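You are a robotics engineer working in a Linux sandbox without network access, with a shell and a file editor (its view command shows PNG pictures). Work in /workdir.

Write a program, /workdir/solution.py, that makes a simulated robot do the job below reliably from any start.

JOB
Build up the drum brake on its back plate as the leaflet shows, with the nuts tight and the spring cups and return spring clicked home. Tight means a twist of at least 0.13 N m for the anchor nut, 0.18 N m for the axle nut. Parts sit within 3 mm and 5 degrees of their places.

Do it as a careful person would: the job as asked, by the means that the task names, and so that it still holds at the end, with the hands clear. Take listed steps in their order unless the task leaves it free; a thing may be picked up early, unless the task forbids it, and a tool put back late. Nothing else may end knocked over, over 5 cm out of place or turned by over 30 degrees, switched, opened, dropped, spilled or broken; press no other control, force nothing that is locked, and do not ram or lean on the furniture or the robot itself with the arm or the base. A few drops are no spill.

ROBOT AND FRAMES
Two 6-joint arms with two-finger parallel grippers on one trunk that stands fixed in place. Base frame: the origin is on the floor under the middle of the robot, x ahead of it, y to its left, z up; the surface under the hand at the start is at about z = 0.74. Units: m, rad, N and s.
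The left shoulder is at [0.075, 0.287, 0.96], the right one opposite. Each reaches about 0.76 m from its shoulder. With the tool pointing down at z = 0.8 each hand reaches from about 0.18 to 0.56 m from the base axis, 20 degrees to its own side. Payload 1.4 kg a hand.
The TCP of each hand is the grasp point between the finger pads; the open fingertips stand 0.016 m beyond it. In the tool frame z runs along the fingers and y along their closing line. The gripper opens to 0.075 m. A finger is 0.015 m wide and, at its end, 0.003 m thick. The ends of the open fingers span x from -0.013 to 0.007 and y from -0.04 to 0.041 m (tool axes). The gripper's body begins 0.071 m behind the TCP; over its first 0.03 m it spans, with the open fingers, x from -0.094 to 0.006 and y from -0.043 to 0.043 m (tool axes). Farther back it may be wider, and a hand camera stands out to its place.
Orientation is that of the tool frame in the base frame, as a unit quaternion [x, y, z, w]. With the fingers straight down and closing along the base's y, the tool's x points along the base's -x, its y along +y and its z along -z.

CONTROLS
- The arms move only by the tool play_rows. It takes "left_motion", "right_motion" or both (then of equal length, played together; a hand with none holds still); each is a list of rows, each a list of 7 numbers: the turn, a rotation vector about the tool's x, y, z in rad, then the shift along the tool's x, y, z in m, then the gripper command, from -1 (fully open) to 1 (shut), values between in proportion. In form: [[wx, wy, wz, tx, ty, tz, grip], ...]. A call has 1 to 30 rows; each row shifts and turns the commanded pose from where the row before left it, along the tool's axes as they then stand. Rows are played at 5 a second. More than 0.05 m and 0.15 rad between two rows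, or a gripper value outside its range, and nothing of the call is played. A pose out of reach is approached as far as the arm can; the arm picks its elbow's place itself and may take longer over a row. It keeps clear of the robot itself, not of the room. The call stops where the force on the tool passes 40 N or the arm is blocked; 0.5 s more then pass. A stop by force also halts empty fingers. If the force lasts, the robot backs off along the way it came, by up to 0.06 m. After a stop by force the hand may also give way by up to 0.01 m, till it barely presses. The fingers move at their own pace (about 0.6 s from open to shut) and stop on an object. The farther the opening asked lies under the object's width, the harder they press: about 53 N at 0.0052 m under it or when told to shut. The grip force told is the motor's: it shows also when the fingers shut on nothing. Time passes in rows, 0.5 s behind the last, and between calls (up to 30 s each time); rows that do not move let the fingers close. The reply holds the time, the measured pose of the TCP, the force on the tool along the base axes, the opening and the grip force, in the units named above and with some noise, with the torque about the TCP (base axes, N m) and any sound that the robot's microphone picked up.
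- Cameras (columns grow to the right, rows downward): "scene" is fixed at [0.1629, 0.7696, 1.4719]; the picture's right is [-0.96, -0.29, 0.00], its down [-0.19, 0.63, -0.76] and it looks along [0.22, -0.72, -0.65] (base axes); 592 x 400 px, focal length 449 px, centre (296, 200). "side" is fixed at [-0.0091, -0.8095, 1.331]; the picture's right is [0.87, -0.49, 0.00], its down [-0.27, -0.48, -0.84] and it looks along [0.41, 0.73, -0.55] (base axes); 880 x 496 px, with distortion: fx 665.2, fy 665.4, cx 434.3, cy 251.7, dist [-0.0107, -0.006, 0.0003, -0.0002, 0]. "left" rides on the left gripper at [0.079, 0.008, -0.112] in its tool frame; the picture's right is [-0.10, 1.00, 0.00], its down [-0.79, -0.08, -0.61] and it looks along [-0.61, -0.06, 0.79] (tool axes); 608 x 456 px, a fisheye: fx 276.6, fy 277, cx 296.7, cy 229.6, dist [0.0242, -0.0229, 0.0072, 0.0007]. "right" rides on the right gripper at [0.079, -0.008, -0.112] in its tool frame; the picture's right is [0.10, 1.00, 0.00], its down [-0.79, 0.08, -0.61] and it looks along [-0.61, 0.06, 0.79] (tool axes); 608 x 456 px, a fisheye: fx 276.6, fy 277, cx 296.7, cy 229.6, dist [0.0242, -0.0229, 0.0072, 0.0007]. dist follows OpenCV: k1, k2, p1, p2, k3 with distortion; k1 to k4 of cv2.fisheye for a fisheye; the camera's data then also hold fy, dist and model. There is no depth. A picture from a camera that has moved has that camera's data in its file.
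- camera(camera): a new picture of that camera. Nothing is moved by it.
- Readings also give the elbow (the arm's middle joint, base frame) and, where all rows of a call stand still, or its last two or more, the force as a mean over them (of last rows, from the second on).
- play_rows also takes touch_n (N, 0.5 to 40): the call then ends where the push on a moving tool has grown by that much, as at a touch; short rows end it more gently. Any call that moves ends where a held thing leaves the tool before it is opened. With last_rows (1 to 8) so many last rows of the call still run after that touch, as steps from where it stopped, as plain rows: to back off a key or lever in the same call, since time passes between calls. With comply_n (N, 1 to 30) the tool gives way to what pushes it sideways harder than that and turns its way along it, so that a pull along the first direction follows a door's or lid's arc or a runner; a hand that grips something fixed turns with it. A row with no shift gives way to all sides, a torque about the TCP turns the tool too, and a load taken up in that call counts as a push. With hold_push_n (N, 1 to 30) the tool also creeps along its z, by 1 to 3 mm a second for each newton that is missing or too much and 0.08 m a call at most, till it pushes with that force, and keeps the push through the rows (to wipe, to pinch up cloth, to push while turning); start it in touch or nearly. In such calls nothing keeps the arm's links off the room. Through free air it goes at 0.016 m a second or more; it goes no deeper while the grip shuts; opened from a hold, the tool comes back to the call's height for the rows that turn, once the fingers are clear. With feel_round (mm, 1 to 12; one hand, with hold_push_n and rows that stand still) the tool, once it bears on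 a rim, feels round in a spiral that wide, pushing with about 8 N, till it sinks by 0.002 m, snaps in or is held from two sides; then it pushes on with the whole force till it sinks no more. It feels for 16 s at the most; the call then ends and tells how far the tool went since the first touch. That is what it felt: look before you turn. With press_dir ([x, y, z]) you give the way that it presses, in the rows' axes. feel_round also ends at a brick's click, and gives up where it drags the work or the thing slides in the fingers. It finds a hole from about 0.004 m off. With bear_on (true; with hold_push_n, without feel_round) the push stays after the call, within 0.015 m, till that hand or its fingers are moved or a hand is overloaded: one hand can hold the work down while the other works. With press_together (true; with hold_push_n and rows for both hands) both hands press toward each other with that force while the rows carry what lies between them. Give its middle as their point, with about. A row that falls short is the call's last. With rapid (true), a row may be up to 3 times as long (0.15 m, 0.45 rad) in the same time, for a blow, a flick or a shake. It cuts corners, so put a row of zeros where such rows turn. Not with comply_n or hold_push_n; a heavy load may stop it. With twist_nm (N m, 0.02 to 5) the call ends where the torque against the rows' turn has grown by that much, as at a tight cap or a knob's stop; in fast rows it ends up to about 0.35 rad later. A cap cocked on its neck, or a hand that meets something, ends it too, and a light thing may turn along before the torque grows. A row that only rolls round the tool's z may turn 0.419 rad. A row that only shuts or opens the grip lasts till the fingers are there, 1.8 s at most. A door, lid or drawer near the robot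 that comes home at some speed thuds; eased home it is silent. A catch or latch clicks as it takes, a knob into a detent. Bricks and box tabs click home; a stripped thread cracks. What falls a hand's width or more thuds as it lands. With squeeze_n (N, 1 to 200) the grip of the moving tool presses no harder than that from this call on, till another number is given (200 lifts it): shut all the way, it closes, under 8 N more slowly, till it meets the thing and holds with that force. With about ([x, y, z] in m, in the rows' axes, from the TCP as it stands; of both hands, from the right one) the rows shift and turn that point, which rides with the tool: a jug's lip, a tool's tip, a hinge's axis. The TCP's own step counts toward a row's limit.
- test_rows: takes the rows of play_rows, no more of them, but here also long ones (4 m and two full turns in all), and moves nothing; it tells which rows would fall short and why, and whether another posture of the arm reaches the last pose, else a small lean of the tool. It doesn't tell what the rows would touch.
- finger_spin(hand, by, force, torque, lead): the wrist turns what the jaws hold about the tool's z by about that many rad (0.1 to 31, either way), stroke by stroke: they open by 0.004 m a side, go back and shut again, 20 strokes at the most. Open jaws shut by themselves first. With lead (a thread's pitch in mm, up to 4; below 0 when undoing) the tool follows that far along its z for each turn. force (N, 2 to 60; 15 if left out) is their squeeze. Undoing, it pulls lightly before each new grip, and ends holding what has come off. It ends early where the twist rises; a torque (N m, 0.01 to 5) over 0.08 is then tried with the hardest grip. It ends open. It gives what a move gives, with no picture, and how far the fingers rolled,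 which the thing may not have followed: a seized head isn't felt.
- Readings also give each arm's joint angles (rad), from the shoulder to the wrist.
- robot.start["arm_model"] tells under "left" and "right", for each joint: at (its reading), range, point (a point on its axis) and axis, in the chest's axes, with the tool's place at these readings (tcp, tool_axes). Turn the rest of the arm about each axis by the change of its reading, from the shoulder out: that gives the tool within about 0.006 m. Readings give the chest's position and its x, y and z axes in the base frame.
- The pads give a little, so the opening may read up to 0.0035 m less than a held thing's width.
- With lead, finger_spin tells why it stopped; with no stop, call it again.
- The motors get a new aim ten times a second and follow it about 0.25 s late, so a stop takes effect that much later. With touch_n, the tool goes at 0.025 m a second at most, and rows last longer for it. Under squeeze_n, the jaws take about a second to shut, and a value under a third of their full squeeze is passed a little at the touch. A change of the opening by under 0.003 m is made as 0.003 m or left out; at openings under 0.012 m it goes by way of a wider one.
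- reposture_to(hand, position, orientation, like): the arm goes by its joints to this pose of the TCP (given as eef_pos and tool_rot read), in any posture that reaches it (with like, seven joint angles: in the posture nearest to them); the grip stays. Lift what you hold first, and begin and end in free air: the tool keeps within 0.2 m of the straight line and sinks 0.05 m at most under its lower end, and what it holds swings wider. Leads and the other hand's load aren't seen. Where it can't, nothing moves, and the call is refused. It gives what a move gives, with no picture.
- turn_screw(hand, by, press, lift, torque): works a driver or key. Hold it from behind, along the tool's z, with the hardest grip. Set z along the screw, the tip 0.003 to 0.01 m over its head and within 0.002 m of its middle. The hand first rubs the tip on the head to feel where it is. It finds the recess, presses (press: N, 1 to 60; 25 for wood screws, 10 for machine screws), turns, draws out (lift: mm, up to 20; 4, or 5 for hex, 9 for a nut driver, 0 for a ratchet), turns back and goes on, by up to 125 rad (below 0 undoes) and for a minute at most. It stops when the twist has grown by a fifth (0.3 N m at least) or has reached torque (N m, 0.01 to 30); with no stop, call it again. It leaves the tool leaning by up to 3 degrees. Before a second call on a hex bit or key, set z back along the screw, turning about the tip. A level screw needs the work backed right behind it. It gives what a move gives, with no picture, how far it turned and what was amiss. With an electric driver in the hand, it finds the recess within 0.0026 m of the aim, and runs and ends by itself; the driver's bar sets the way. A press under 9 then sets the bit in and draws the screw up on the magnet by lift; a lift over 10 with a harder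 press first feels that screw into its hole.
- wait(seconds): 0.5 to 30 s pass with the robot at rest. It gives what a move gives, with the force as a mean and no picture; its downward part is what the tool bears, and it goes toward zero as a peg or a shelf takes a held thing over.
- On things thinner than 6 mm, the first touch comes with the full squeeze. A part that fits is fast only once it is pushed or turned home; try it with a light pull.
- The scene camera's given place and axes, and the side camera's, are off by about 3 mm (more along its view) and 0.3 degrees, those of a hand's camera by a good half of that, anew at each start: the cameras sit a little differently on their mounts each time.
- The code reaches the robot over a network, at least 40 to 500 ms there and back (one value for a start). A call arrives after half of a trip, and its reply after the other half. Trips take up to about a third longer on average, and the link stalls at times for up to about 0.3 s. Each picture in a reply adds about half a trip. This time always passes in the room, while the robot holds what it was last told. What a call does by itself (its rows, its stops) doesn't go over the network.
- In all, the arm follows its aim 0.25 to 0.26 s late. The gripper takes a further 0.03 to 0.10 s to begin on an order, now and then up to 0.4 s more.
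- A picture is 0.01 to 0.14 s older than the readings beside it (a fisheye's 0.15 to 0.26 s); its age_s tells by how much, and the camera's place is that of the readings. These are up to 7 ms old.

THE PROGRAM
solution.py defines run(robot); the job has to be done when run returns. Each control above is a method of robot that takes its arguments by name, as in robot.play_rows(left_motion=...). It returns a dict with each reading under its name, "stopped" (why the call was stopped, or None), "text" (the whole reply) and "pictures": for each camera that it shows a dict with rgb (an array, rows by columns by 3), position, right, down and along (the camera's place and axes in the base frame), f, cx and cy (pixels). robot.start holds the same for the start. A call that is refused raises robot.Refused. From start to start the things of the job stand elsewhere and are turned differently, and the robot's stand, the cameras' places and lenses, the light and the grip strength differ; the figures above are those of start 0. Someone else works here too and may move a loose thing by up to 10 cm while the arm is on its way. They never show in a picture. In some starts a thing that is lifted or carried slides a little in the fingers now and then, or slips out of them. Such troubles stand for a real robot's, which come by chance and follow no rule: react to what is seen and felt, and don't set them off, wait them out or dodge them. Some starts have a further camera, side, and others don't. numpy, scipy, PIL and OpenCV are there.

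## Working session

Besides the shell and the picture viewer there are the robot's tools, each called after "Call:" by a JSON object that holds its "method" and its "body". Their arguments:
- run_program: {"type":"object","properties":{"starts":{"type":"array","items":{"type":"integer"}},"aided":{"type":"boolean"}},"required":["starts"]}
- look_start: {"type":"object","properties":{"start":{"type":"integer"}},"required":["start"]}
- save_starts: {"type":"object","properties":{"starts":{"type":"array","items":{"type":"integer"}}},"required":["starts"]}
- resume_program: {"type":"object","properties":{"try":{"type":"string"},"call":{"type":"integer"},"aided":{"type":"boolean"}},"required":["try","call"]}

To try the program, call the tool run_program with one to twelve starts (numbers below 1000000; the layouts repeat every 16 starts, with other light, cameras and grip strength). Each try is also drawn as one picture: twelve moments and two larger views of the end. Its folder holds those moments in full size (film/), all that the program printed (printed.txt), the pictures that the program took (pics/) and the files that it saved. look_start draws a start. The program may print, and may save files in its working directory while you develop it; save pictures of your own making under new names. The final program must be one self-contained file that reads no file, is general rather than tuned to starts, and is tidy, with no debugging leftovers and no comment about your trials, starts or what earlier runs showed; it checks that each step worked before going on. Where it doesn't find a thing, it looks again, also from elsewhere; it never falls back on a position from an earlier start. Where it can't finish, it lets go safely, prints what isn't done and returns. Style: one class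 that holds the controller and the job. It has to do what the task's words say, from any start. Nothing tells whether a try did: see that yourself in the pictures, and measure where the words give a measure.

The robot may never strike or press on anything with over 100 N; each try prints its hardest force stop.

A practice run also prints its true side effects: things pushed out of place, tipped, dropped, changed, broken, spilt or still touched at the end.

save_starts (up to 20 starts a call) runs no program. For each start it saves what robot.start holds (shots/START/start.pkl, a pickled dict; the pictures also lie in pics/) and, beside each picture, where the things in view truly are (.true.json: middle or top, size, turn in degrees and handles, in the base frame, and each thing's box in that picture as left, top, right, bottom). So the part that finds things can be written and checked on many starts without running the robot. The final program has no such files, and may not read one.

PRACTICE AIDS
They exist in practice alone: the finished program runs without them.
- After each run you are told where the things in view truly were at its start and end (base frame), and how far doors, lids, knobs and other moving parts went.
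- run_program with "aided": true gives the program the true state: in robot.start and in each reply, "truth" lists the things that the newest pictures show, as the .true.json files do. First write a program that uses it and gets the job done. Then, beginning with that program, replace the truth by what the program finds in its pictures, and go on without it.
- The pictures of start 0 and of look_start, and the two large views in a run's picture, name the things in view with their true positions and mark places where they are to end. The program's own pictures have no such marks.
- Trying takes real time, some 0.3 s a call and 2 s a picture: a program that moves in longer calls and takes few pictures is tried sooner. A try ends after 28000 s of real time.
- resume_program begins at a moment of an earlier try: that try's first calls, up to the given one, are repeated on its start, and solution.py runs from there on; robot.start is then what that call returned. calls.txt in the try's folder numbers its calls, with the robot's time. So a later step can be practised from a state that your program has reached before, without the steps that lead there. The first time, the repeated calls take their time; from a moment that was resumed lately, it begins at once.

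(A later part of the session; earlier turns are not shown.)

```bash
cd /workdir; cat src/40_calib.py src/50_move.py
```

```text
    # ------------------------------------------------------------------ calibration

    def calibrate_mount(self, hand, views):
        """Finds where the camera sits from the outlines of the open fingers."""
        lines = [(np.array(line) + [0, FULL_OPENING / 2 / MM, 0]) * [1, side, 1] for line in FINGER_LINES for side in (1, -1)]
        fingers = Record(shape=self.rods(*[(0, line) for line in lines]), pose=np.eye(4))
        bare = [Record(rgb=view.rgb, lens=view.lens, pose=hand.given_mount, free=view.lit, fields=None) for view in views]
        found = self.fit([fingers], bare, np.eye(4), np.r_[np.full(3, 2 * MM), np.zeros(3)], (5, 3, 2, 1.2, 1))
        self.note("mount", hand.name, found.state[:3] / MM, found.score)  #dev
        if found.score > 0.2:
            hand.mount = self.inverse(found.move) @ hand.given_mount

    def search_plane(self, view, shape, pose, offsets, span):
        """Moves a shape over a level plane, by each offset and then a span of pixels; gives the best fit."""
        trials = []
        for offset in offsets:
            body = Record(shape=shape, pose=self.frame((*offset[:2], 0)) @ pose @ self.frame(turn=(0, 0, offset[2])))
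            edges = self.visible_edges(view, [body])
            if len(edges.points) > 20:
                score, shift = self.best_shifts(view, edges, span)[0]
                axes = self.frame(body.pose[:3, 3])
                body.pose[:2, 3] += np.linalg.lstsq(self.edge_slopes(view, edges, axes)[:, :2], edges.normals @ shift)[0]
                trials.append((score, body))
        fits = []
        for _, body in sorted(trials, key=lambda trial: -trial[0])[:4]:
            found = self.fit([body], [view], self.frame(body.pose[:3, 3]), np.array([0.01, 0.01, 0.001, 0, 0, 0.02]), (4, 3, 2, 1.2))
            fits.append((found.score * found.amount, found.move @ body.pose))
        return max(fits, key=lambda entry: entry[0], default=(0, pose))

    def find_plate(self):
        """Places the back plate roughly from the fixed camera."""
        view = self.make_view(self.robot.camera(camera="scene")["pictures"]["scene"])
        offsets = [(x, y, 0) for x in np.arange(0.3, 0.76, 0.05) for y in np.arange(-0.25, 0.26, 0.05)]
        score, self.plate.pose = self.search_plane(view, self.plate.shape, self.frame((0, 0, TABLE_GUESS + PLATE_HEIGHT)), offsets, 16)
        self.plate.pose[:3, :3] = np.eye(3)
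        self.plate_guess = self.plate.pose[:3, 3].copy()
        self.note("plate", score, self.plate_guess)  #dev

    def sight_plate(self, view, span=0, others=(), boards=()):
        """Fits a view's pose to the plate and what is mounted on it; a good fit is kept for the arm's model."""
        bodies = [self.plate, *self.mounted, *boards]
        edges = self.visible_edges(view, bodies, others)
        if edges.weights.sum() < 120:
            return None
        pose, starts = view.pose, [np.zeros(6)]
        if span:
            peaks = []
            for roll in np.arange(-(span // 15), span // 15 + 1) * 2.5 * DEG:
                view.pose = pose @ self.frame(turn=(0, 0, -roll))
                for score, shift in self.best_shifts(view, self.visible_edges(view, bodies, others), span, 3):
                    peaks.append((score, np.r_[0, 0, 0, -shift[1] / view.lens.fy, shift[0] / view.lens.fx, roll]))
            view.pose, starts = pose, [start for _, start in sorted(peaks, key=lambda peak: -peak[0])[:1 + span // 8]]
        spread = np.repeat([2 * MM + span * 0.15 * MM, (0.4 + span * 0.08) * DEG], 3)
        reaches = (6, 4, 3, 2, 1.2, 0.8) if span else (2.5, 1.5, 1, 0.8)
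        found = max((self.fit(bodies, [view], pose, spread, reaches, others, start) for start in starts), key=lambda fit: fit.score)
        self.note("sight", view.hand.name, found.score, found.amount, found.state[:3] / MM, found.state[3:] / DEG)  #dev
        if found.score < 0.2:
            return None
        scatter = np.linalg.inv(found.information + np.eye(6)) + np.diag(np.repeat([0.4 * MM, 0.08 * DEG], 3) ** 2)
        return Record(hand=view.hand, joints=view.joints, lag=view.lag, information=found.information, score=found.score,
                      camera=self.inverse(self.plate.pose) @ self.inverse(found.move) @ pose,
                      whiten=np.linalg.cholesky(np.linalg.inv(scatter)).T)

    def calibrate_arms(self, sightings, free_plate):
        """Fits both arms' joint errors, and if asked the plate's place, to sightings of the plate."""
        arm_mean = np.r_[np.zeros(6), 0, 0.8, -0.5, 0, 0, 0, np.full(6, -0.17)] * DEG
        arm_spread = np.r_[np.full(6, 3.0), 0.2, 0.5, 0.5, 0.4, 0.4, 0.2, np.full(6, 0.08)] * DEG
        now = np.r_[self.plate.pose[:3, 3], self.twist(self.plate.pose)[5]]
        mean = np.r_[arm_mean, arm_mean, np.r_[self.plate_guess, 0] if free_plate else now]
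        spread = np.r_[arm_spread, arm_spread, np.array([0.008, 0.008, 0.002, 0.05]) * (1 if free_plate else 1e-4)]

        def misfits(scaled):
            values = mean + scaled * spread
            plate, rows = self.frame(values[36:39], (0, 0, values[39])), []
            for hand, model in zip(self.hands, values[:36].reshape(2, 18)):
                own = [sighting for sighting in sightings if sighting.hand is hand]
                if own:
                    joints, lag = np.array([s.joints for s in own]), np.array([s.lag for s in own])
                    cameras = self.forward(hand, joints + self.joint_error(model, joints, lag)) @ hand.mount
                    gaps = np.linalg.inv(plate @ np.array([s.camera for s in own])) @ cameras
                    gaps = np.c_[gaps[:, :3, 3], Rotation.from_matrix(gaps[:, :3, :3]).as_rotvec()]
                    rows.append(np.einsum("nij,nj->ni", np.array([s.whiten for s in own]), gaps))
            return np.vstack(rows).ravel()

        scaled = (np.r_[self.hands[0].model, self.hands[1].model, now] - mean) / spread
        for _ in range(3):
            misfit = misfits(scaled)
            slopes = np.array([misfits(scaled + step) - misfit for step in np.eye(len(scaled)) * 1e-4]).T / 1e-4
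            weights = np.ones(len(misfit))
            for _ in range(6):
                step = -np.linalg.solve(slopes.T @ (slopes * weights[:, None]) + np.eye(len(scaled)),
                                        slopes.T @ (weights * misfit) + scaled)
                weights = np.repeat(1 / (1 + ((misfit + slopes @ step).reshape(-1, 6) ** 2).sum(1) / 20), 6)
            scaled = scaled + step
        values = mean + scaled * spread
        self.hands[0].model, self.hands[1].model = values[:36].reshape(2, 18)
        self.plate.pose = self.frame(values[36:39], (0, 0, values[39]))
        self.note("calibrated", len(sightings), np.median(20 / weights - 20), values[36:], values[:6] / DEG, values[18:24] / DEG)  #dev

    def repose(self, view):
        """Gives an earlier view the pose that the arm's present model gives it."""
        hand = view.hand
        view.pose = self.forward(hand, view.joints + self.joint_error(hand.model, view.joints, view.lag)) @ hand.mount

    def calibrate(self, views):
        """Calibrates both arms from views, the one with most of the plate in it first."""
        for view in views:
            self.repose(view)
        views = sorted(views, key=lambda view: -self.visible_edges(view, [self.plate]).weights.sum())
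        for spans in ((60, 30, 20, 12), (8,)):
            sightings = []
            for view in views:
                self.repose(view)
                known = sum(sighting.hand is view.hand for sighting in sightings)
                sighting = self.sight_plate(view, spans[min(known, len(spans) - 1)])
                view.fields = None
                if sighting:
                    sightings.append(sighting)
                    if len(spans) > 1:
                        self.calibrate_arms(sightings, True)
            if sightings:
                self.calibrate_arms(sightings, True)
        self.sightings = sightings
        for view in views:
            self.repose(view)

    # ------------------------------------------------------------------ moving clear of things

    def table_height(self):
        return self.plate.pose[2, 3] - PLATE_HEIGHT

    def obstacles(self, *but):
        fixed = [Record(shape=self.shapes[kind], pose=self.plate.pose) for kind in ("stand", "leaflet")]
        return [body for body in (self.plate, *fixed, *self.boards, *self.mounted, *self.loose)
                if not any(body is other for other in but)]

    def arm_balls(self, hand, joints, opening, load=None):
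        """Balls that fill a hand, its forearm and what it holds: centres per posture, radii, and which are fingers."""
        fingers = self.finger_balls(opening)
        balls = np.vstack([fingers, hand.balls] + ([] if load is None else [load]))
        pose, elbow, pitch_point, roll_point = self.linkage(hand, joints)
        centres = balls[:, :3] @ np.swapaxes(pose[..., :3, :3], -1, -2) + pose[..., None, :3, 3]
        outward = pitch_point - hand.shoulder
        across = np.cross(UP, outward) / np.linalg.norm(outward[..., :2], axis=-1, keepdims=True)
        motor = roll_point + np.cross(across, roll_point - pitch_point)
        links = np.stack([motor, pitch_point] + [elbow + (pitch_point - elbow) * share for share in (0, 0.25, 0.5, 0.75)], -2)
        radii = np.r_[balls[:, 3], 0.045, np.full(5, 0.055)]
        return np.concatenate([centres, links], -2), radii, np.arange(len(radii)) < len(fingers)

    def gaps(self, hand, joints, opening, bodies, load=None, limit=0.03, alone=False):
        """Per posture and ball, the room left to the table, the bodies, the trunk and the other arm."""
        centres, radii, fingers = self.arm_balls(hand, joints, opening, load)
        room = np.empty(centres.shape[:-1])
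        for group, largest in ((radii <= 0.02, 0.02), (radii > 0.02, 0.055)):
            room[..., group] = self.distance(bodies, centres[..., group, :], limit + largest)
        room = np.minimum(room, centres[..., 2] - self.table_height())
        room = np.minimum(room, np.hypot(np.maximum(centres[..., 0] - 0.07, 0), np.maximum(np.abs(centres[..., 1]) - 0.12, 0)))
        other = self.other(hand)
        theirs, their_radii, _ = self.arm_balls(other, self.true_joints(other), other.opening)
        large = their_radii > 0.006
        if not alone and np.linalg.norm(centres[..., -6:, None, :] - theirs[-6:], axis=-1).min() < 0.45:
            for centre, radius in zip(theirs[large], their_radii[large]):
                room = np.minimum(room, np.linalg.norm(centres - centre, axis=-1) - radius - 0.02)
        return np.minimum(room - radii, limit), fingers

    def other(self, hand):
        return self.hands[hand is self.hands[0]]

    def load_balls(self, hand):
        """Small balls along the outlines of what the hand holds, in the tool frame."""
        if hand.held is None:
            return None
        balls = hand.held.shape.balls
        balls = balls[::max(1, len(balls) // 90)]
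        return np.c_[self.carry(hand.grip, balls[:, :3]), balls[:, 3]]

    def raised(self, hand, pose, rise):
        """Joint angles along a way up from a pose that draws back toward the shoulder where reach runs out."""
        back = (hand.shoulder - pose[:3, 3]) * [1, 1, 0]
        steps = np.arange(0, 0.2, 0.004)[:, None] * back / np.linalg.norm(back)
        way = []
        for height in np.linspace(0, rise, int(rise / 0.02) + 2):
            joints = self.solve(hand, self.frames(pose[:3, 3] + UP * height + steps, pose[:3, :3]))
            way.append(joints[np.argmax(np.minimum(self.slack(joints), 0.1)) if height else 0])
        return np.array(way)

    def route(self, hand, pose):
        """Rows of true joint angles to a pose: up, across and down, as low as leaves room."""
        start, bodies, load = self.tool_pose(hand), self.obstacles(), self.load_balls(hand)
        best = None
        for level in (0, *np.arange(0.84, 1.05, 0.03)):
            up, down = (self.raised(hand, end, max(level - end[2, 3], 0)) for end in (start, pose))
            across = np.linspace(up[-1], down[-1], 25)
            room = self.gaps(hand, np.vstack([up, across, down[::-1]]), hand.opening, bodies, load)[0].min(1)
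            ends = np.r_[room[:len(up)] - min(room[0] - 0.003, 0.012), room[-len(down):] - min(room[-1] - 0.003, 0.012)]
            travelled = np.linalg.norm(np.diff(self.forward(hand, across)[:, :3], axis=0) * [0.1, 0.1, 0.1, 1], axis=(1, 2)).sum()
            merit = min(room[len(up):-len(down)].min() - min(0.025, 0.004 + 0.3 * travelled), ends.min())
            if best is None or merit > best[0] + 0.001:
                best = merit, up, down
            if merit >= 0:
                break
        merit, up, down = best
        self.note("route", hand.name, merit / MM, level)  #dev
        legs = [(up, 0.45), (np.array([up[-1], down[-1]]), 1.0), (down[::-1], 0.45)]
        rows = [self.spaced(hand, corners, pace) for corners, pace in legs if np.abs(corners[0] - corners[-1]).max() > 1e-4]
        return np.vstack([*rows, down[:1]])

    def led(self, hand, rows):
        """Commands for rows of true joint angles, each joint led by its dead band in the way that it moves."""
        aims = self.aim_for(hand, rows)
        speed = np.diff(np.vstack([hand.joints, aims]), axis=0)
        lead, leads = np.clip((hand.command - hand.joints) / PLAY, -1, 1), []
        for step in speed:
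            lead = np.clip(lead + step / (0.3 * DEG), -0.9, 0.9)
            leads.append(lead * PLAY)
        return aims + leads

    def within_row_limits(self, hand, rows):
        """The rows, with more put between those that lie too far apart."""
        rows = np.vstack([hand.command, rows])
        while True:
            poses = self.forward(hand, rows)
            shifts = np.linalg.norm(np.diff(poses[:, :3, 3], axis=0), axis=1) / 0.048
            turns = np.linalg.norm(np.diff(poses[:, :3, :3], axis=0), axis=(1, 2)) / np.sqrt(2) / 0.143
            counts = np.maximum(shifts, turns).astype(int) + 1
            if counts.max() == 1:
                return rows[1:]
            rows = np.vstack([rows[:1]] + [np.linspace(a, b, count + 1)[1:] for a, b, count in zip(rows, rows[1:], counts)])

    def travel(self, hand, pose, exact=True):
        """Goes to a pose by a free way; exactly, or within a few millimetres."""
        hand.local = np.zeros(6)
        rows = self.led(hand, self.route(hand, pose))
        if exact:
            self.settle(hand, pose, lead=rows)
        else:
            self.play((hand, np.vstack([rows, rows[-1:], rows[-1:]])))

    def stance(self, hand, x, out, z, heading, tilt):
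        """A tool pose given for either hand alike: out and heading count toward the hand's own side."""
        return self.frame((x, -hand.side * out, z), self.tool_turn(-hand.side * heading * DEG, tilt * DEG))

    def move_both(self, poses):
        """Moves both hands at once, high over the table."""
        tracks = []
        for hand, pose in zip(self.hands, poses):
            hand.local = np.zeros(6)
            rows = self.led(hand, self.spaced(hand, np.array([self.true_joints(hand), self.solve(hand, pose)])))
            tracks.append((hand, np.vstack([rows] + [rows[-1:]] * 3)))
        self.play(*tracks)

    def park(self, hand):
        pose = self.stance(hand, *PARKED)
        if np.linalg.norm(self.tool_pose(hand)[:3, 3] - pose[:3, 3]) > 0.04:
            self.travel(hand, pose, exact=False)

    def survey(self):
        """Pictures of the whole table from both hands, which keep apart by going round in opposite senses."""
        views = []
        for number, stances in enumerate(zip(SURVEY, SURVEY[::-1])):
            for hand in self.hands:
                hand.opening = FULL_OPENING if number < 3 else 0.0
            self.move_both([self.stance(hand, *stance) for hand, stance in zip(self.hands, stances)])
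            views += [self.look(hand) for hand in self.hands]
        return views

    def get_bearings(self):
        """Finds the plate and calibrates the cameras and arms; gives the views of the table."""
        self.move_both([self.stance(hand, *PARKED) for hand in self.hands])
        self.find_plate()
        views = self.survey()
        for hand in self.hands:
            self.calibrate_mount(hand, [view for view in views if view.hand is hand and view.width > FULL_OPENING - MM])
        for view in views:
            self.mask_gripper(view)
        self.calibrate(views)
        self.move_both([self.stance(hand, *PARKED) for hand in self.hands])
        for hand in self.hands:
            views += self.circle_plate(hand)
            self.park(hand)
        self.calibrate_arms(self.sightings, True)
        for view in views:
            self.repose(view)
        return views

    def circle_plate(self, hand):
        """Close views of the plate from several sides."""
        centre, views = self.plate.pose[:3, 3], []
        bearing = np.arctan2(*(centre - hand.shoulder)[1::-1])
        for turn, tilt in ((-50, 20), (0, 40), (0, 5), (50, 20)):
            heading = bearing + turn * DEG
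            backs = np.arange(0.0, 0.2, 0.01)[:, None] * [np.cos(bearing), np.sin(bearing), 0]
            poses = self.frames(centre + UP * 0.135 - backs, self.tool_turn(heading, tilt * DEG))
            reachable = np.flatnonzero(self.slack(self.solve(hand, poses)) > 0.12)
            if len(reachable):
                self.travel(hand, poses[reachable[0]])
                views.append(self.look(hand))
                sighting = self.sight_plate(views[-1], 10)
                views[-1].fields = None
                self.sightings += [sighting] if sighting else []
        return views
```

```bash
cd /workdir; cat src/60_find.py
```

```text
    # ------------------------------------------------------------------ finding the parts

    def body(self, kind, pose):
        return Record(kind=kind, shape=self.shapes[kind], pose=pose, score=0.0, seen=False, odds={})

    def middle(self, body):
        return self.carry(body.pose, body.shape.centre)

    def lowest(self, body):
        return (self.carry(body.pose, body.shape.balls[:, :3])[:, 2] - body.shape.balls[:, 3]).min()

    def laid(self, kind, turn, spot, floor):
        """A part with that turn and its middle over a spot, standing on a level floor."""
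        body = self.body(kind, self.frame(turn=turn))
        body.pose[:3, 3] = np.r_[spot[:2] - self.middle(body)[:2], floor - self.lowest(body)]
        return body

    def rest_turns(self, kind, step, tilts=None):
        """The turns in which a part may lie, a step of yaw (degrees) apart."""
        traits, turns = KINDS[kind], []
        for tilt in [tilt for tilt in tilts or traits.rests if tilt <= 90 or not traits.reversible]:
            span = (180 if traits.reversible and tilt == 90 else 360) if tilt % 180 else 360 / (traits.order or 360)
            turns += [self.spin(2, yaw * DEG) @ self.spin(1, tilt * DEG) for yaw in np.arange(0, span - 0.1, step)]
        return turns

    def clearest(self, views, body, count):
        """The views that show most of a body, and largest."""
        points, others = self.carry(body.pose, body.shape.balls[::len(body.shape.balls) // 16, :3]), self.obstacles(body)
        ranked = []
        for view in views:
            sight = view.pose[:3, 3] - self.middle(body)
            if np.linalg.norm(sight) < 0.55:
                seen = self.sample(view.free, self.project(view, points), cv2.INTER_NEAREST) > 0
                seen[seen] = ~self.hidden(others, points[seen] + UP * 2 * MM, view.pose[:3, 3]) if seen.any() else []
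                if seen.mean() > 0.4:
                    ranked.append((seen.mean() ** 2 * sight[2] / np.linalg.norm(sight) ** 3, view))
        return [view for _, view in sorted(ranked, key=lambda entry: -entry[0])[:count]]

    def refine(self, body, views, shift, rise, tilt, yaw, reaches, others=()):
        """Fits a body's pose to views, within the given spreads."""
        found = self.fit([body], views, self.frame(self.middle(body)), np.array([shift, shift, rise, tilt, tilt, yaw]), reaches, others)
        body.pose, body.score, body.amount = found.move @ body.pose, found.score, found.amount
        return body

    def edge_maps(self, views):
        """The edges of the views laid on level planes, 10 mm apart, as maps of edge direction."""
        x0, x1, y0, y1 = WORK_AREA
        size = round((x1 - x0) / MAP_CELL), round((y1 - y0) / MAP_CELL)
        maps, cover = np.zeros((7, *size, 2), np.float32), np.full(size, 0.2, np.float32)
        coarse = np.stack(np.meshgrid(np.linspace(x0, x1, 70), np.linspace(y0, y1, 130), [self.table_height()], indexing="ij"), -1)[:, :, 0]
        for view in views:
            eye, field = view.pose[:3, 3], self.edge_fields(view).direction
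            view.fields = None
            rows, columns = np.nonzero(np.hypot(field[..., 0], field[..., 1]) > 0.3)
            strength = field[rows, columns, 0] + 1j * field[rows, columns, 1]
            pixels, normal = np.c_[columns, rows].astype(float), np.angle(strength) / 2
            rays, next_rays = (self.sight_lines(view, at) for at in (pixels, pixels + np.c_[np.sin(normal), -np.cos(normal)]))
            steep = rays[:, 2] < -0.5
            slopes, next_slopes = (ray[steep, :2] / -ray[steep, 2:] for ray in (rays, next_rays))
            step = (next_slopes - slopes) @ [1, 1j]
            votes = np.abs(strength[steep]) * step ** 2 / np.abs(step) * rays[steep, 2] ** 4
            for level, layer in enumerate(maps):
                drop = eye[2] - self.table_height() - level * 10 * MM
                cells = np.round((eye[:2] + slopes * drop - [x0, y0]) / MAP_CELL).astype(int)
                inside = np.all((cells >= 0) & (cells < size), axis=1)
                np.add.at(layer, tuple(cells[inside].T), np.c_[votes.real, votes.imag][inside] * drop / MAP_CELL)
            cosine = (eye - coarse)[..., 2] / np.linalg.norm(eye - coarse, axis=-1)
            seen = self.sample(view.free, self.project(view, coarse), cv2.INTER_NEAREST) * (cosine > 0.5) * cosine ** 4
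            cover += cv2.resize(seen, size[::-1])
        return [np.clip(cv2.GaussianBlur(layer, (0, 0), 1.3) / cover[..., None], -0.5, 0.5) for layer in maps]

    def sweep(self, maps, bodies, count, allowed=None):
        """Slides each of the bodies over the edge maps; gives those that match best, moved to their places."""
        x0, _, y0, _ = WORK_AREA
        best, which = np.full(maps[0].shape[:2], -1.0, np.float32), np.zeros(maps[0].shape[:2], int)
        for number, body in enumerate(bodies):
            middle = self.middle(body)
            points, directions, _ = self.contour(body, middle + UP * 50)
            shown = ~self.hidden([body], points, middle + UP * 50) & (np.abs(directions[:, 2]) < 0.5)
            votes = (directions[:, :2] @ [1, 1j]) ** 2 / shown.sum()
            cells = np.round((points - middle)[:, :2] / MAP_CELL).astype(int)
            levels = np.clip(np.round((points[:, 2] - self.table_height()) / (10 * MM)), 0, 6).astype(int)
            half, total = np.abs(cells).max(0), 0
            for level in np.flatnonzero(np.bincount(levels[shown]) > 0.15 * shown.sum()):
                kernel, chosen = np.zeros((*(2 * half + 1), 2), np.float32), shown & (levels == level)
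                np.add.at(kernel, tuple((cells[chosen] + half).T), np.c_[votes.real, votes.imag][chosen])
                total = total + cv2.matchTemplate(np.pad(maps[level], [half[[0, 0]], half[[1, 1]], (0, 0)]), kernel, cv2.TM_CCORR)
            which[total > best] = number
            best = np.maximum(best, total)
        peaks = np.argwhere(best >= cv2.dilate(best, np.ones((9, 9))))
        peaks = [peak for peak in peaks[np.argsort(-best[tuple(peaks.T)])] if allowed is None or allowed(peak * MAP_CELL + [x0, y0])]
        found = []
        for peak in peaks[:count]:
            body = bodies[which[tuple(peak)]]
            found.append(self.body(body.kind, self.frame((*(peak * MAP_CELL + [x0, y0] - self.middle(body)[:2]), 0)) @ body.pose))
        return found

    def find_boards(self, views, maps):
        """Places the two boards, and has the arms' models agree with them."""
        self.boards = []
        for side, kind in zip(SIDES, ("left board", "right board")):
            trials = [self.laid(kind, (0, 0, yaw * DEG), np.zeros(2), self.table_height()) for yaw in np.arange(-12, 12.1, 1.5)]
            trials = self.sweep(maps, trials, 3, lambda spot: 0.2 < side * (spot[1] - self.plate.pose[1, 3]) < 0.4)
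            for trial in trials:
                self.refine(trial, self.clearest(views, trial, 5), 5 * MM, 0.01 * MM, 0, 0.02, (4, 3, 2, 1.2))
            self.boards.append(max(trials, key=lambda trial: trial.score))
            self.note("board", self.boards[-1].score, self.twist(self.inverse(self.plate.pose) @ self.boards[-1].pose) * 1000)  #dev
            self.forget_fields(views)
        for _ in range(2):
            sightings = [self.sight_plate(view, 4, boards=self.boards) for view in views]
            self.sightings = [sighting for sighting in sightings if sighting]
            self.forget_fields(views)
            self.calibrate_arms(self.sightings, False)
            for view in views:
                self.repose(view)
            for board in self.boards:
                self.refine(board, self.clearest(views, board, 7), 5 * MM, 0.01 * MM, 0, 0.02, (2, 1.2))
                self.forget_fields(views)
                self.note("board", board.score, self.twist(self.inverse(self.plate.pose) @ board.pose) * 1000)  #dev
        self.anchor(views)

    def anchor(self, views):
        """Corrects the views' poses by the plate and the boards in them."""
        for view in views:
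            sighting = self.sight_plate(view, boards=self.boards)
            view.pose, view.fields = self.plate.pose @ sighting.camera if sighting else view.pose, None

    @staticmethod
    def forget_fields(views):
        for view in views:
            view.fields = None

    def find_large(self, kind, views, maps):
        """Fits of a large part at the likeliest places for it, best first."""
        floor = self.table_height() + BOARD_HEIGHT * (1.2 if kind == "link" else 0.7)
        trials = [self.laid(kind, turn, np.zeros(2), floor) for turn in self.rest_turns(kind, 5)]
        fits = []
        for body in self.sweep(maps, trials, 5, lambda spot: np.linalg.norm(spot - self.plate.pose[:2, 3]) > 0.1):
            chosen = self.clearest(views, body, 4)
            if chosen:
                for reaches in ((7, 5, 3), (3, 2, 1.2, 0.8)):
                    self.refine(body, chosen, 8 * MM, 10 * MM, 0.08, 0.08, reaches, self.obstacles())
                fits.append(body)
                self.note("large", kind, self.middle(body), body.score)  #dev
            self.forget_fields(views)
        return sorted(fits, key=lambda body: -body.score)

    def find_return_spring(self, views):
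        """Fits of the return spring, in each way that it may lie, to the red streaks in the views; best first."""
        streaks, fits = [], []
        for view in views:
            red, green, blue = np.moveaxis(cv2.GaussianBlur(view.rgb, (0, 0), 0.8) + 4.0, -1, 0)
            mask = ((red > 1.6 * np.maximum(green, blue)) & (red > 50) & (view.free > 0)).astype(np.uint8)
            count, labels, stats, _ = cv2.connectedComponentsWithStats(cv2.morphologyEx(mask, cv2.MORPH_OPEN, np.ones((4, 4))))
            for label in 1 + np.flatnonzero(stats[1:, cv2.CC_STAT_AREA] > 150):
                rays, eye = self.sight_lines(view, np.argwhere(labels == label)[:, ::-1]), view.pose[:3, 3]
                points = eye + rays * (self.table_height() + 0.015 - eye[2]) / np.minimum(rays[:, 2:], -0.1)
                axes = np.linalg.eigh(np.cov(points[:, :2].T))[1].T[::-1]
                low, high = np.percentile(points[:, :2] @ axes.T, (1, 99), axis=0)
                if 0.05 < (high - low)[0] < 0.17 and (high - low)[1] < 0.03 and rays[:, 2].mean() < -0.6:
                    spot = np.r_[(low + high) / 2 @ axes, points[0, 2]]
                    whole = np.exp(-((high - low)[0] / 0.015 - 5.6) ** 2) + 0.3
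                    streaks.append((-rays[:, 2].mean() * whole / np.linalg.norm(spot - eye), view, spot, np.arctan2(*axes[0, ::-1])))
        for _, view, spot, bearing in sorted(streaks, key=lambda streak: -streak[0])[:2]:
            for roll in np.arange(0, 360, 45) * DEG:
                body = self.body("return spring", self.frame(spot, self.spin(2, bearing + np.pi / 2) @ self.spin(1, roll)))
                self.snap(body, view, 0.012)
                self.refine(body, [view], 4 * MM, 8 * MM, 0.1, 0.1, (3, 2, 1.2), self.obstacles())
                chosen = [view] + self.clearest([other for other in views if other is not view], body, 3)
                fits.append(self.triangulate(body, chosen, self.obstacles(), 0.15))
                self.note("large", "spring", self.middle(body), roll / DEG, np.arccos(body.pose[2, 2]) / DEG, body.score)  #dev
            self.forget_fields(views)
        return sorted(fits, key=lambda body: -body.score)

    def snap(self, body, view, span):
        """Shifts a body within a span, rather on its level than up, to where it matches a view best; gives how well."""
        edges, middle = self.visible_edges(view, [body]), self.middle(body)
        if edges.weights.sum() < 8:
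            return 0.0
        match, shift = self.best_shifts(view, edges, span * view.lens.fx / np.linalg.norm(middle - view.pose[:3, 3]))[0]
        ways = np.diag([1, 1, 0.4])
        slopes = (self.project(view, middle + ways * MM) - self.project(view, middle)).T / MM
        body.pose[:3, 3] += ways @ np.linalg.pinv(slopes) @ shift
        return match / (edges.weights.sum() + 10)

    def colour_near(self, view, spot):
        rings = np.vstack([self.arc(radius) for radius in (2.5, 5, 7.5)]) * MM
        red, green, blue = self.sample(view.rgb, self.project(view, spot + np.c_[rings, np.zeros(len(rings))])).T + 4.0
        shares = {"red": np.mean(red > 1.65 * np.maximum(green, blue)), "blue": np.mean(blue > 1.45 * red),
                  "brass": np.mean((blue < 0.42 * red) & (green > 0.6 * red)), "grey": 0.2}
        return max(shares, key=shares.get)

    def blobs(self, views, known):
        """Places where something small, and not yet known, stands out from its ground; the plainest first."""
        x0, x1, y0, y1 = WORK_AREA
        grid = np.stack(np.meshgrid(np.arange(x0, x1, MAP_CELL), np.arange(y0, y1, MAP_CELL), [0.0], indexing="ij"), -1)[:, :, 0]
        grid[..., 2] = self.floor_under(grid, [self.plate, *self.boards, *self.mounted]) + 7 * MM
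        total, cover = np.zeros(grid.shape[:2]), np.zeros(grid.shape[:2])
        for view in views:
            eye = view.pose[:3, 3]
            cosine = (eye - grid)[..., 2] / np.linalg.norm(eye - grid, axis=-1)
            seen = cosine > 0.62
            pixels = self.project(view, grid[seen])
            size = int(0.024 * view.lens.fx / (eye[2] - self.table_height())) * 2 + 1
            red, green, blue = np.moveaxis(np.log(cv2.GaussianBlur(view.rgb, (0, 0), 0.8) + 10.0), -1, 0)
            tint, light = (np.clip(image, 0, 255).astype(np.uint8) for image in ((blue - red) * 80 + 160, green * 70 - 150))
            odd = np.maximum(np.abs(tint - cv2.medianBlur(tint, size).astype(np.float32)) - 5,
                             0.6 * (light - cv2.medianBlur(light, size).astype(np.float32)) - 10)
            weight = np.zeros(seen.shape)
            weight[seen] = self.sample(view.free & (1 - self.silhouettes(view, known)), pixels, cv2.INTER_NEAREST)
            weight *= cosine ** 5 / (eye[2] - self.table_height()) ** 2
            total[seen] += weight[seen] * self.sample(np.clip(odd / 20, 0, 1), pixels)
            cover += weight
        odd = cv2.GaussianBlur(total / (cover + 0.5), (0, 0), 2.2)
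        odd -= cv2.GaussianBlur(odd, (0, 0), 5) * 0.7
        self.odd = odd  #dev
        peaks = (odd >= cv2.dilate(odd, np.ones((7, 7)))) & (odd > BLOB_FLOOR)
        order = np.argsort(-odd[peaks])
        return list(zip(odd[peaks][order], grid[peaks][order]))

    def floor_under(self, points, bodies, stands=False):
        """The height of the table, or of the bodies' broad level faces or even their low stands, under each point."""
        floor = np.full(points.shape[:-1], self.table_height())
        for body in bodies:
            for prism in body.shape.prisms:
                if prism.radius > 0.06 and prism.high - prism.low < 0.013 or stands and prism.high < 0.01:
                    over = self.outline_distance(prism, self.carry(self.inverse(body.pose), points * [1, 1, 0] + UP * body.pose[2, 3])) < 0
                    floor[over] = np.maximum(floor[over], body.pose[2, 3] + prism.high)
        return floor

    def silhouettes(self, view, bodies):
        """A mask of the bodies in a view, with a thin margin, but without the broad faces that things may lie on."""
        mask = np.zeros_like(view.free)
        for body in bodies:
            loose = any(body is other for other in self.loose)
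            patches = [] if body.shape.prisms else [ball[:3] + ball[3] * np.vstack([np.eye(3), -np.eye(3)]) for ball in body.shape.balls]
            for prism in body.shape.prisms:
                if loose or prism.radius < 0.06:
                    low, high = (np.c_[prism.loops[0], np.full(len(prism.loops[0]), level)] for level in (prism.low, prism.high))
                    patches += [high, *np.stack([low, high, np.roll(high, 1, 0), np.roll(low, 1, 0)], 1)]
            if patches:
                pixels = self.project(view, self.carry(body.pose, np.vstack(patches))).round().astype(np.int32)
                for patch in np.split(pixels, np.cumsum([len(patch) for patch in patches])[:-1]):
                    cv2.fillPoly(mask, [patch if body.shape.prisms else cv2.convexHull(patch)], 1)
        return cv2.dilate(mask, np.ones((5, 5)))

    def guesses(self, view, spot, kinds, tilts=None):
        """For the likeliest kinds and ways of lying, the best match near a spot in one view."""
        trials, best = [], {}
        for kind in kinds:
            span = max(0.008, 0.4 * (self.shapes[kind].high - self.shapes[kind].low).max())
            for turn in self.rest_turns(kind, 30 if tilts else 15 if KINDS[kind].order else 22.5, tilts):
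                body = self.grounded(self.laid(kind, turn, spot, 0))
                body.pose[:3, 3] += self.along_sight(view, spot, self.middle(body)[2]) - self.middle(body)
                trials.append((self.snap(body, view, span), (kind, round(turn[2, 2], 1)), body))
        for _, manner, body in sorted(trials, key=lambda trial: -trial[0]):
            best.setdefault(manner, body)
        for body in best.values():
            body.pose[:3, 3] += self.along_sight(view, self.middle(body), self.middle(self.grounded(body))[2]) - self.middle(body)
        return list(best.values())[:6]

    @staticmethod
    def along_sight(view, point, height):
        sight = point - view.pose[:3, 3]
        return point + sight * (height - point[2]) / sight[2]

    def triangulate(self, body, views, others, tilt=0.03):
        """Slides a body along the first view's line of sight to where the other views bear it out."""
        middle = self.middle(body)
        places = np.array([self.along_sight(views[0], middle, middle[2] + rise) for rise in np.arange(-0.016, 0.0161, 0.001)])
        support = np.zeros(len(places))
        for view in views[1:]:
            edges = self.visible_edges(view, [body], others)
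            if len(edges.points):
                support += self.edge_support(view, edges, self.project(view, places) - self.project(view, middle), 1.0) @ edges.weights
        if support.max() > 0:
            body.pose = self.frame(places[np.argmax(support)] - middle) @ body.pose
        return self.refine(body, views, 3 * MM, 4 * MM, tilt, 0.1, (2, 1.2, 0.8), others)

    def find_small(self, views, spot, kinds):
        """Rival fits of small parts near a spot, best first."""
        chosen, known = self.clearest(views, self.laid("cup", np.eye(3), spot, spot[2] - 7 * MM), 4), self.obstacles()
        if not chosen:
            return []
        colour = self.colour_near(chosen[0], spot)
        rivals = [self.refine(body, chosen[:1], 3 * MM, 3 * MM, 0.03, 0.2, (2, 1.2, 0.8), known)
                  for body in self.guesses(chosen[0], spot, [kind for kind in kinds if KINDS[kind].colour == colour])]
        rivals = [self.triangulate(body, chosen, known) for body in rivals if body.score > 0.12]
        return sorted(rivals, key=lambda body: -body.score)
```

```bash
cd /workdir; cat src/65_stock.py src/70_plan.py
```

```text
    # ------------------------------------------------------------------ keeping stock

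    def lacking(self):
        """The kinds of which not all are mounted yet."""
        return [kind for kind, traits in KINDS.items() if sum(part.kind == kind for part in self.mounted) < traits.count]

    def take_stock(self, views):
        """Lists the loose parts that views of the whole table show."""
        self.loose, maps = [], self.edge_maps(views)
        fits = [fit for kind in LARGE if kind in self.lacking()
                for fit in (self.find_return_spring(views) if kind == "return spring" else self.find_large(kind, views, maps))]
        for fit in sorted(fits, key=lambda fit: -fit.score):
            taken = any(fit.kind == part.kind or self.overlap(fit, part) for part in self.loose)
            if fit.score > 0.2 and not taken:
                fit.odds = {fit.kind: fit.score}
                self.loose.append(fit)
        self.add_small(views, self.blobs(views, self.obstacles())[:32])
        for part in self.loose:  #dev
            self.note("stock", part.kind, self.middle(part), np.arccos(min(1, part.pose[2, 2])) / DEG, {k: round(float(v), 2) for k, v in part.odds.items()})  #dev

    def overlap(self, body, other):
        """Whether two fits claim the same room."""
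        points = self.carry(body.pose, body.shape.balls[::3, :3])
        return np.mean(self.distance([other], points) < 3 * MM) > 0.35

    def add_small(self, views, blobs):
        """Adds what lies at each blob to the loose parts, with the odds of its being each kind."""
        for _, spot in blobs:
            rivals = self.find_small(views, spot, self.small_kinds()) if self.distance(self.loose, spot[None])[0] > 5 * MM else []
            for rival in rivals:
                rival.score -= np.clip(abs(self.lowest(rival) - self.lowest(self.grounded(rival))) / MM - 5, 0, 10) * 0.02
            if rivals:
                best = max(rivals, key=lambda rival: rival.score)
                best.odds = {rival.kind: rival.score for rival in sorted(rivals, key=lambda rival: rival.score)}
                if best.score > 0.08 and not any(self.overlap(best, part) for part in self.loose):
                    self.loose.append(best)
            if sum(view.fields is not None for view in views) > 8:
                self.forget_fields(views)

    def close_view(self, hand, body, side):
        """A close picture of a body, taken from one side of the line from the shoulder."""
        point, size = self.middle(body), np.linalg.norm(body.shape.high - body.shape.low)
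        turns, tilts, backs, depths = (grid.ravel() for grid in np.meshgrid(
            np.arange(-10, 61, 10) * DEG, np.arange(0, 46, 5) * DEG, (0.02, 0.04), np.array([0.04, 0.06, 0.09]) + 0.25 * size))
        axes = self.tool_turn(np.arctan2(*(point - hand.shoulder)[1::-1]) + side * turns, tilts)
        poses = self.frames(point - np.einsum("nij,nj->ni", axes, np.c_[backs + 0.1 * size, 0 * backs, depths]), axes)
        eyes, others = self.carry(hand.mount, np.zeros(3)) @ np.swapaxes(axes, 1, 2) + poses[:, :3, 3], self.obstacles(body)
        costs = self.strain(hand, poses, hand.opening, self.obstacles()) + self.strain(hand, self.frame(-UP * 0.012) @ poses, hand.opening, self.obstacles())
        costs += np.linalg.norm(eyes - point, axis=1) * 12 + np.abs(turns - 40 * DEG)
        for index in np.argsort(costs)[:np.isfinite(costs).sum()]:
            if self.hidden(others, self.carry(body.pose, body.shape.balls[::9, :3]) + UP * 3 * MM, eyes[index]).mean() < 0.15:
                self.travel(hand, poses[index], exact=False)
                return [self.look(hand)]
        return []

    def inspect(self, part):
        """Takes a close look at a listed part from two sides, and lists instead what is there."""
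        hand = min(self.hands, key=lambda hand: np.linalg.norm(hand.shoulder - self.middle(part)))
        self.park(self.other(hand))
        self.tag = "inspect " + part.kind  #dev
        hand.opening = FULL_OPENING
        return self.examine(part, [view for side in SIDES for view in self.close_view(hand, part, side)])

    def examine(self, part, views):
        """Replaces a listed part by what close views show at its place."""
        point = self.middle(part)
        self.loose = [other for other in self.loose if other is not part and (
            other.seen or other.kind in LARGE or np.linalg.norm(self.middle(other) - point) > 0.02)]
        if not views:
            return []
        rivals = self.large_rivals(part, views) if part.kind in LARGE else []
        if part.kind == "camshaft" or not any(rival.score > 0.25 for rival in rivals):
            near = [(np.linalg.norm(spot - point) * 10 - odd, spot) for odd, spot in self.blobs(views, self.obstacles())
                    if np.linalg.norm((spot - point)[:2]) < 0.035]
            rivals += self.small_rivals(part, views, min(near, key=lambda entry: entry[0], default=(0, point))[1])
        rivals.sort(key=lambda rival: -rival.score)
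        found = [rival for rival in rivals[:1] if rival.score > 0.22]
        for other in found:
            other.seen, other.odds = True, {other.kind: 1.0}
            other.rivals = " ".join("%s/%.0f:%.2f" % (r.kind, np.arccos(np.clip(r.pose[2, 2], -1, 1)) / DEG, r.score) for r in rivals[1:4])  #dev
            self.note("inspected", other.kind, self.middle(other), np.arccos(min(1, other.pose[2, 2])) / DEG, other.score, other.rivals)  #dev
        self.loose += found
        self.forget_fields(views)
        return found

    def grounded(self, body):
        """The body, set down on what is under it; flat parts may lie on the boards' stands."""
        points, flat = self.middle(body)[None], body.kind in ("link", "washer")
        if flat or "shoe" in body.kind:
            points = self.carry(body.pose, body.shape.balls[::3, :3]) * 0.85 + points * 0.15
        floor = np.percentile(self.floor_under(points, [self.plate, *self.boards], flat), 88)
        return self.body(body.kind, self.frame(UP * (floor - self.lowest(body))) @ body.pose)

    def fit_apart(self, body, views, tilt, rise=1.3 * MM):
        """A body fitted to each view by itself, at the mean of the fits; it scores less where they disagree."""
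        fits, others = [], self.obstacles()
        yaw = 0.15 if KINDS[body.kind].order or abs(body.pose[2, 2]) < 0.99 else 0
        for view in views:
            fits.append(self.body(body.kind, (fits[-1] if fits else body).pose.copy()))
            self.snap(fits[-1], view, 0.006)
            self.refine(fits[-1], [view], 3 * MM, rise, tilt, yaw, (3, 2, 1.2, 0.8), others)
        middles, weights = np.array([self.middle(fit) for fit in fits]), [max(fit.score, 0.05) ** 2 for fit in fits]
        turn = Rotation.from_matrix([fit.pose[:3, :3] for fit in fits]).mean(weights).as_matrix()
        mean = self.body(body.kind, self.frame(middles.mean(0) - turn @ body.shape.centre, turn))
        mean.score = np.mean([fit.score for fit in fits]) - 0.02 * max(np.linalg.norm(np.ptp(middles, axis=0)) / MM - 3.5, 0)
        return mean

    def large_rivals(self, part, views):
        """Close fits of a large part and of what it may have been mistaken for, lying level or as it was seen."""
        if part.kind == "return spring":
            return self.find_return_spring(views)[:1]
        trials, rivals = [part], []
        if "shoe" in part.kind:
            trials.append(self.body("left shoe" if part.kind == "right shoe" else "right shoe", part.pose @ self.frame(turn=(0, 0, np.pi))))
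        for trial in trials:
            level = self.grounded(self.settled(trial, self.resting(trial.kind, trial.pose[:3, :3])[0]))
            rivals += [self.fit_apart(level, views, 0), self.fit_apart(trial, views, 0.05, 3 * MM)]
            rivals[-1].score -= 0.05
        return rivals

    def small_rivals(self, part, views, spot):
        """Close fits of the small parts that may lie at a spot, at rest or else leaning on something."""
        colours = {self.colour_near(view, spot) for view in views}
        kinds = [kind for kind in self.small_kinds() if KINDS[kind].colour in colours]
        rivals = []
        for tilts in (None, (25, 55, 125, 155)):
            if not any(rival.score > 0.36 for rival in rivals):
                for order in (views, views[::-1])[:len(views)]:
                    for guess in self.guesses(order[0], spot, kinds, tilts):
                        rivals.append(self.fit_apart(guess, order, 0.25, 3 * MM) if tilts else self.fit_apart(guess, order, 0))
                        rivals[-1].score -= 0.06 * bool(tilts)
        return rivals

    def small_kinds(self):
        return [kind for kind in self.lacking() if kind not in LARGE or kind == "camshaft"]

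    def fetch(self, kind, place):
        """Finds a loose part of a kind and makes sure of it from close by; looks over the table again if need be."""
        for patience in (2, 4, 8):
            for _ in range(patience):
                likely = [part for part in self.loose if kind in part.odds]
                if not likely:
                    break
                part = max(likely, key=lambda part: part.odds[kind] + 0.2 * (part.kind == kind)
                           - 0.3 * np.linalg.norm(self.middle(part) - place.pose[:3, 3]) + 0.2 * abs(part.pose[2, 2]))
                for found in [part] if part.seen else self.inspect(part):
                    if found.kind == kind:
                        return found
            if patience < 8:
                self.take_stock(self.resurvey())
        return None

    def resurvey(self):
        for hand in self.hands:
            self.park(hand)
        self.tag = "resurvey"  #dev
        views = self.survey()
        self.move_both([self.stance(hand, *PARKED) for hand in self.hands])
        self.anchor(views)
        return views

    # ------------------------------------------------------------------ planning grips

    def strain(self, hand, poses, opening, bodies, load=None):
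        """How near each tool pose comes to the joints' limits and to other things; infinite where it can't be taken."""
        joints = self.solve(hand, poses)
        slack = (self.slack(joints) - 0.04) / 0.25
        strain, reached = np.full(len(poses), np.inf), slack > 0
        if reached.any():
            room, fingers = self.gaps(hand, joints[reached], opening, bodies, load, 0.014, alone=True)
            shares = np.array([slack[reached], room[:, fingers].min(1) / 0.005, (room[:, ~fingers].min(1) - 0.0015) / 0.01])
            lean = np.arctan2(poses[reached, 2, 0], poses[reached, 2, 2]) % (2 * np.pi) - np.pi
            total = (np.maximum(1 - shares, 0) ** 2).sum(0) + 0.5 * (lean - 10 * DEG) ** 2 + 0.04 * joints[reached, 5] ** 2
            total += 2 * poses[reached, 2, 1] ** 2
            strain[reached] = np.where(shares.min(0) > 0, total, np.inf)
        return strain

    def pinch_poses(self, part, point, direction, along):
        """The tool poses that pinch a part at a point, closing nearly level, at every tilt."""
        point, direction = self.carry(part.pose, np.multiply(point, MM)), part.pose[:3, :3] @ direction
        point[2] = max(point[2], self.floor_under(point[None], [self.plate, *self.boards])[0] + 7 * MM)
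        if along:
            closings = [direction] if abs(direction[2]) < 0.3 else []
        elif abs(direction[2]) > 0.99:
            closings = self.spin(2, np.arange(0, np.pi, 15 * DEG))[:, :, 0]
        else:
            level = np.cross(direction, UP) / np.linalg.norm(direction[:2])
            leans = np.arange(-36, 37, 12) * DEG if part.kind == "return spring" else [0]
            closings = [level * np.cos(lean) + np.cross(direction, level) * np.sin(lean) for lean in leans]
        turns = [np.zeros((0, 3, 3))]
        for closing in (*closings, *np.negative(closings)):
            down = (closing * closing[2] - UP) / np.linalg.norm(closing[:2])
            turns.append(np.c_[np.cross(closing, down), closing, down] @ self.spin(1, -TILTS))
        turns = np.concatenate(turns)
        return self.frames(point - turns @ PAD, turns)

    def picks(self, part):
        """The ways in which either hand can take a part, the easiest first."""
        picks, others = [], self.obstacles(part)
        for point, direction, width, along in PINCHES[part.kind]:
            poses = self.pinch_poses(part, point, direction, along)
            fingers = self.finger_balls((width + 3) * MM)
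            centres = fingers[:, :3] @ np.swapaxes(poses[:, :3, :3], 1, 2) + poses[:, None, :3, 3]
            poses = poses[(self.distance([part], centres, 0.015) - fingers[:, 3]).min(1) > 0] if len(poses) else poses
            for hand in self.hands if len(poses) else ():
                clear = self.slack(self.solve(hand, self.frame(UP * 0.03) @ poses)) > 0.02
                spares = np.array([18, 12, 7]) * MM
                strains = np.array([self.strain(hand, poses[clear], width * MM + spare, others) for spare in spares])
                strains += np.array([[0], [0.25], [0.8]])
                for pose, column in zip(poses[clear], strains.T):
                    if np.isfinite(column.min()):
                        picks.append(Record(hand=hand, pose=pose, grip=self.inverse(pose) @ part.pose, width=width * MM,
                                            opening=width * MM + spares[column.argmin()], strain=column.min()))
        return sorted(picks, key=lambda pick: pick.strain)

    def likenesses(self, kind):
        """The moves of a part onto itself."""
        traits = KINDS[kind]
        order = 24 if traits.order in (0, 6) else traits.order
        moves = self.frames(np.zeros(3), self.spin(2, np.arange(order) * 2 * np.pi / order))
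        flip = self.frame(2 * self.shapes[kind].centre[2] * UP, (np.pi, 0, 0))
        return np.concatenate([moves, moves @ flip]) if traits.reversible else moves

    def best_mount(self, hand, grip, width, place, bodies):
        """The easiest way to bring a held part to its place: strain, the part's pose, and the height at which to let go."""
        seats = place.pose @ self.likenesses(place.kind)
        poses = seats @ self.inverse(grip)
        usable = self.slack(self.solve(hand, self.frame(UP * (place.depth + 0.012)) @ poses)) > 0.02
        best = np.inf, None, 0.0
        for drop in np.arange(0, place.drop + 1e-6, 2 * MM) if usable.any() else ():
            if drop * 60 < best[0]:
                strains = self.strain(hand, self.frame(UP * drop) @ poses[usable], width + 4 * MM, bodies) + drop * 60
                best = min(best, (strains.min(), seats[usable][strains.argmin()], drop), key=lambda entry: entry[0])
        return best

    def direct_pick(self, part, picks, place):
        """The pick from which a part goes straight to its place with the least strain, if there is one."""
        best, least, tried, bodies = None, np.inf, {}, self.obstacles(part)
        for pick in picks:
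            if pick.strain < least:
                alike = pick.grip[:3, 2] if KINDS[part.kind].order in (0, 6) else pick.grip[:3, :3].ravel()
                key = (pick.hand.name, pick.width, *np.round(alike, 2), *np.round(pick.grip[:3, 3], 3))
                if key not in tried:
                    tried[key] = self.best_mount(pick.hand, pick.grip, pick.width, place, bodies)[0]
                if pick.strain + tried[key] < least:
                    best, least = pick, pick.strain + tried[key]
        self.least = least  #dev
        return best

    def free_spots(self, part):
        """Level places on the boards and between them that have room for a small part."""
        x, y = np.meshgrid(np.arange(-0.14, 0.141, 0.02), np.arange(-0.38, 0.381, 0.02))
        spots = self.carry(self.plate.pose, np.c_[x.ravel(), y.ravel(), np.zeros(x.size)])
        spots[:, 2] = self.floor_under(spots, [self.plate, *self.boards])
        disc = np.vstack([self.arc(radius)[::step] for radius, step in ((1, 9), (12, 4), (24, 3))]) * MM
        around = spots[:, None] + np.c_[disc, np.full(len(disc), 11 * MM)]
        level = np.ptp(self.floor_under(around, [self.plate, *self.boards]), axis=1) < 2 * MM
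        roomy = self.distance(self.obstacles(part), around, 0.01).min(1) > 9 * MM
        return spots[level & roomy & (spots[:, 2] < self.plate.pose[2, 3] - 0.02)]

    def resting(self, kind, turn):
        """The tilt into which a part drops from a turn on level ground, and the angle that it drops through."""
        traits = KINDS[kind]
        tilt = np.arccos(np.clip(abs(turn[2, 2]) if traits.reversible else turn[2, 2], -1, 1)) / DEG
        rest = min(traits.rests, key=lambda rest: abs(rest - tilt))
        askew = abs(np.arcsin(turn[2, 1])) / DEG if traits.order in (1, 2) else 0
        return rest, max(abs(rest - tilt) * (3 if kind == "camshaft" and rest == 0 else 1), askew)

    def set_downs(self, part, picks, place):
        """Ways to pick a part and put it down nearer upright, or handier for mounting; the most promising first."""
        spots, bodies, options = self.free_spots(part), self.obstacles(part), {}
        for pick in picks:
            for tilt in TILTS if abs(pick.pose[2, 1]) < 0.1 else ():
                rest, fall = self.resting(part.kind, self.tool_turn(0, tilt) @ pick.grip[:3, :3])
                cost = pick.strain + (fall / 12) ** 2 + max(abs(tilt - 5 * DEG) / DEG - 35, 0) / 8
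                if fall < 24:
                    options.setdefault((rest, pick.hand.name), []).append((cost, pick, tilt))
        nearest = min(self.hands, key=lambda hand: np.linalg.norm(hand.shoulder - place.pose[:3, 3]))
        for (rest, _), entries in sorted(options.items(), key=lambda item: item[0][0] + min(entry[0] for entry in item[1])):
            for _, pick, tilt in sorted(entries, key=lambda entry: entry[0])[:3]:
                offsets = spots[:, :2] - pick.hand.shoulder[:2]
                headings = np.arctan2(offsets[:, 1], offsets[:, 0])[:, None] + np.arange(-90, 91, 30) * DEG
                held = self.body(part.kind, self.frame(turn=self.tool_turn(0, tilt)) @ pick.grip)
                stood = self.frame((*-self.middle(held)[:2], -self.lowest(held)), self.tool_turn(0, tilt))
                poses = (self.frames(spots[:, None], self.spin(2, headings)) @ stood).reshape(-1, 4, 4)
                reach = np.linalg.norm(poses[:, :2, 3] - nearest.shoulder[:2], axis=1)
                strains = self.strain(pick.hand, self.frame(UP * 2 * MM) @ poses, pick.width + 10 * MM, bodies)
                strains += np.abs(reach - 0.36) * 6
                chosen = []
                for index in np.argsort(strains)[:min(np.isfinite(strains).sum(), 60)]:
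                    laid = self.body(part.kind, poses[index] @ pick.grip)
                    outline = self.carry(laid.pose, laid.shape.balls[::4, :3]) * [1, 1, 0] + UP * (self.lowest(laid) + 11 * MM)
                    fresh = all(np.abs(poses[index] - other).max() > 0.07 for other in chosen)
                    if fresh and len(chosen) < 3 and self.distance(bodies, outline, 0.01).min() > 9 * MM:
                        chosen.append(poses[index])
                        yield pick, laid.pose, self.settled(laid, rest)

    def settled(self, part, rest):
        """A part after it has dropped into a rest tilt."""
        axis = part.pose[:3, 2] * (np.sign(part.pose[2, 2] + 1e-9) if KINDS[part.kind].reversible else 1)
        hinge = np.cross(UP, axis) / (np.linalg.norm(axis[:2]) + 1e-9)
        turn = self.frame(turn=hinge * (rest * DEG - np.arccos(np.clip(axis[2], -1, 1))))[:3, :3] @ part.pose[:3, :3]
        return self.laid(part.kind, turn, self.middle(part), self.lowest(part))

    def hangings(self, part, picks):
        """Ways to lay the return spring across its two blocks, where it rolls upright by itself."""
        hung = self.body(part.kind, self.boards[0].pose @ self.frame(np.add(SPRING_BLOCKS, (0, 0, 1.05 - RING_RISE)) * MM))
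        rolls = np.arange(-100, 101, 10) * DEG
        rises = (RING_RISE * (1 - np.cos(rolls) + np.abs(np.sin(rolls)))) * MM
        seats = hung.pose @ self.frames(np.c_[-RING_RISE * MM * np.sin(rolls), 0 * rolls, rises], self.spin(1, rolls))
        seats = np.concatenate([seats, seats @ self.frame(turn=(0, 0, np.pi))])
        options = []
        for pick in picks[:60]:
            strains = self.strain(pick.hand, seats @ self.inverse(pick.grip), pick.width + 10 * MM, self.obstacles(part))
            strains += pick.strain + np.tile(rolls, 2) ** 2
            options.append((strains.min(), pick, seats[strains.argmin()]))
        for strain, pick, seat in sorted(options, key=lambda option: option[0])[:1]:
            if np.isfinite(strain):
                yield pick, seat, hung

    def plan(self, part, place, detours):
        """The first pick on a way to mount a part, and where to put it down in between (None: nowhere)."""
        picks = self.picks(part)
        pick = self.direct_pick(part, picks, place)
        if pick or not detours:
            return pick, None
        moves = self.set_downs(part, picks, place)
        if part.kind == "return spring":
            moves = chain(self.hangings(part, picks), (move for move in moves if move[2].pose[2, 2] < 0.9))
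        loose = self.loose
        for pick, seat, result in islice(moves, 12 // detours):
            self.loose = [body for body in loose if body is not part]
            onward = self.plan(result, place, detours - 1)[0]
            self.loose = loose
            if onward:
                return pick, seat
        return None, None
```

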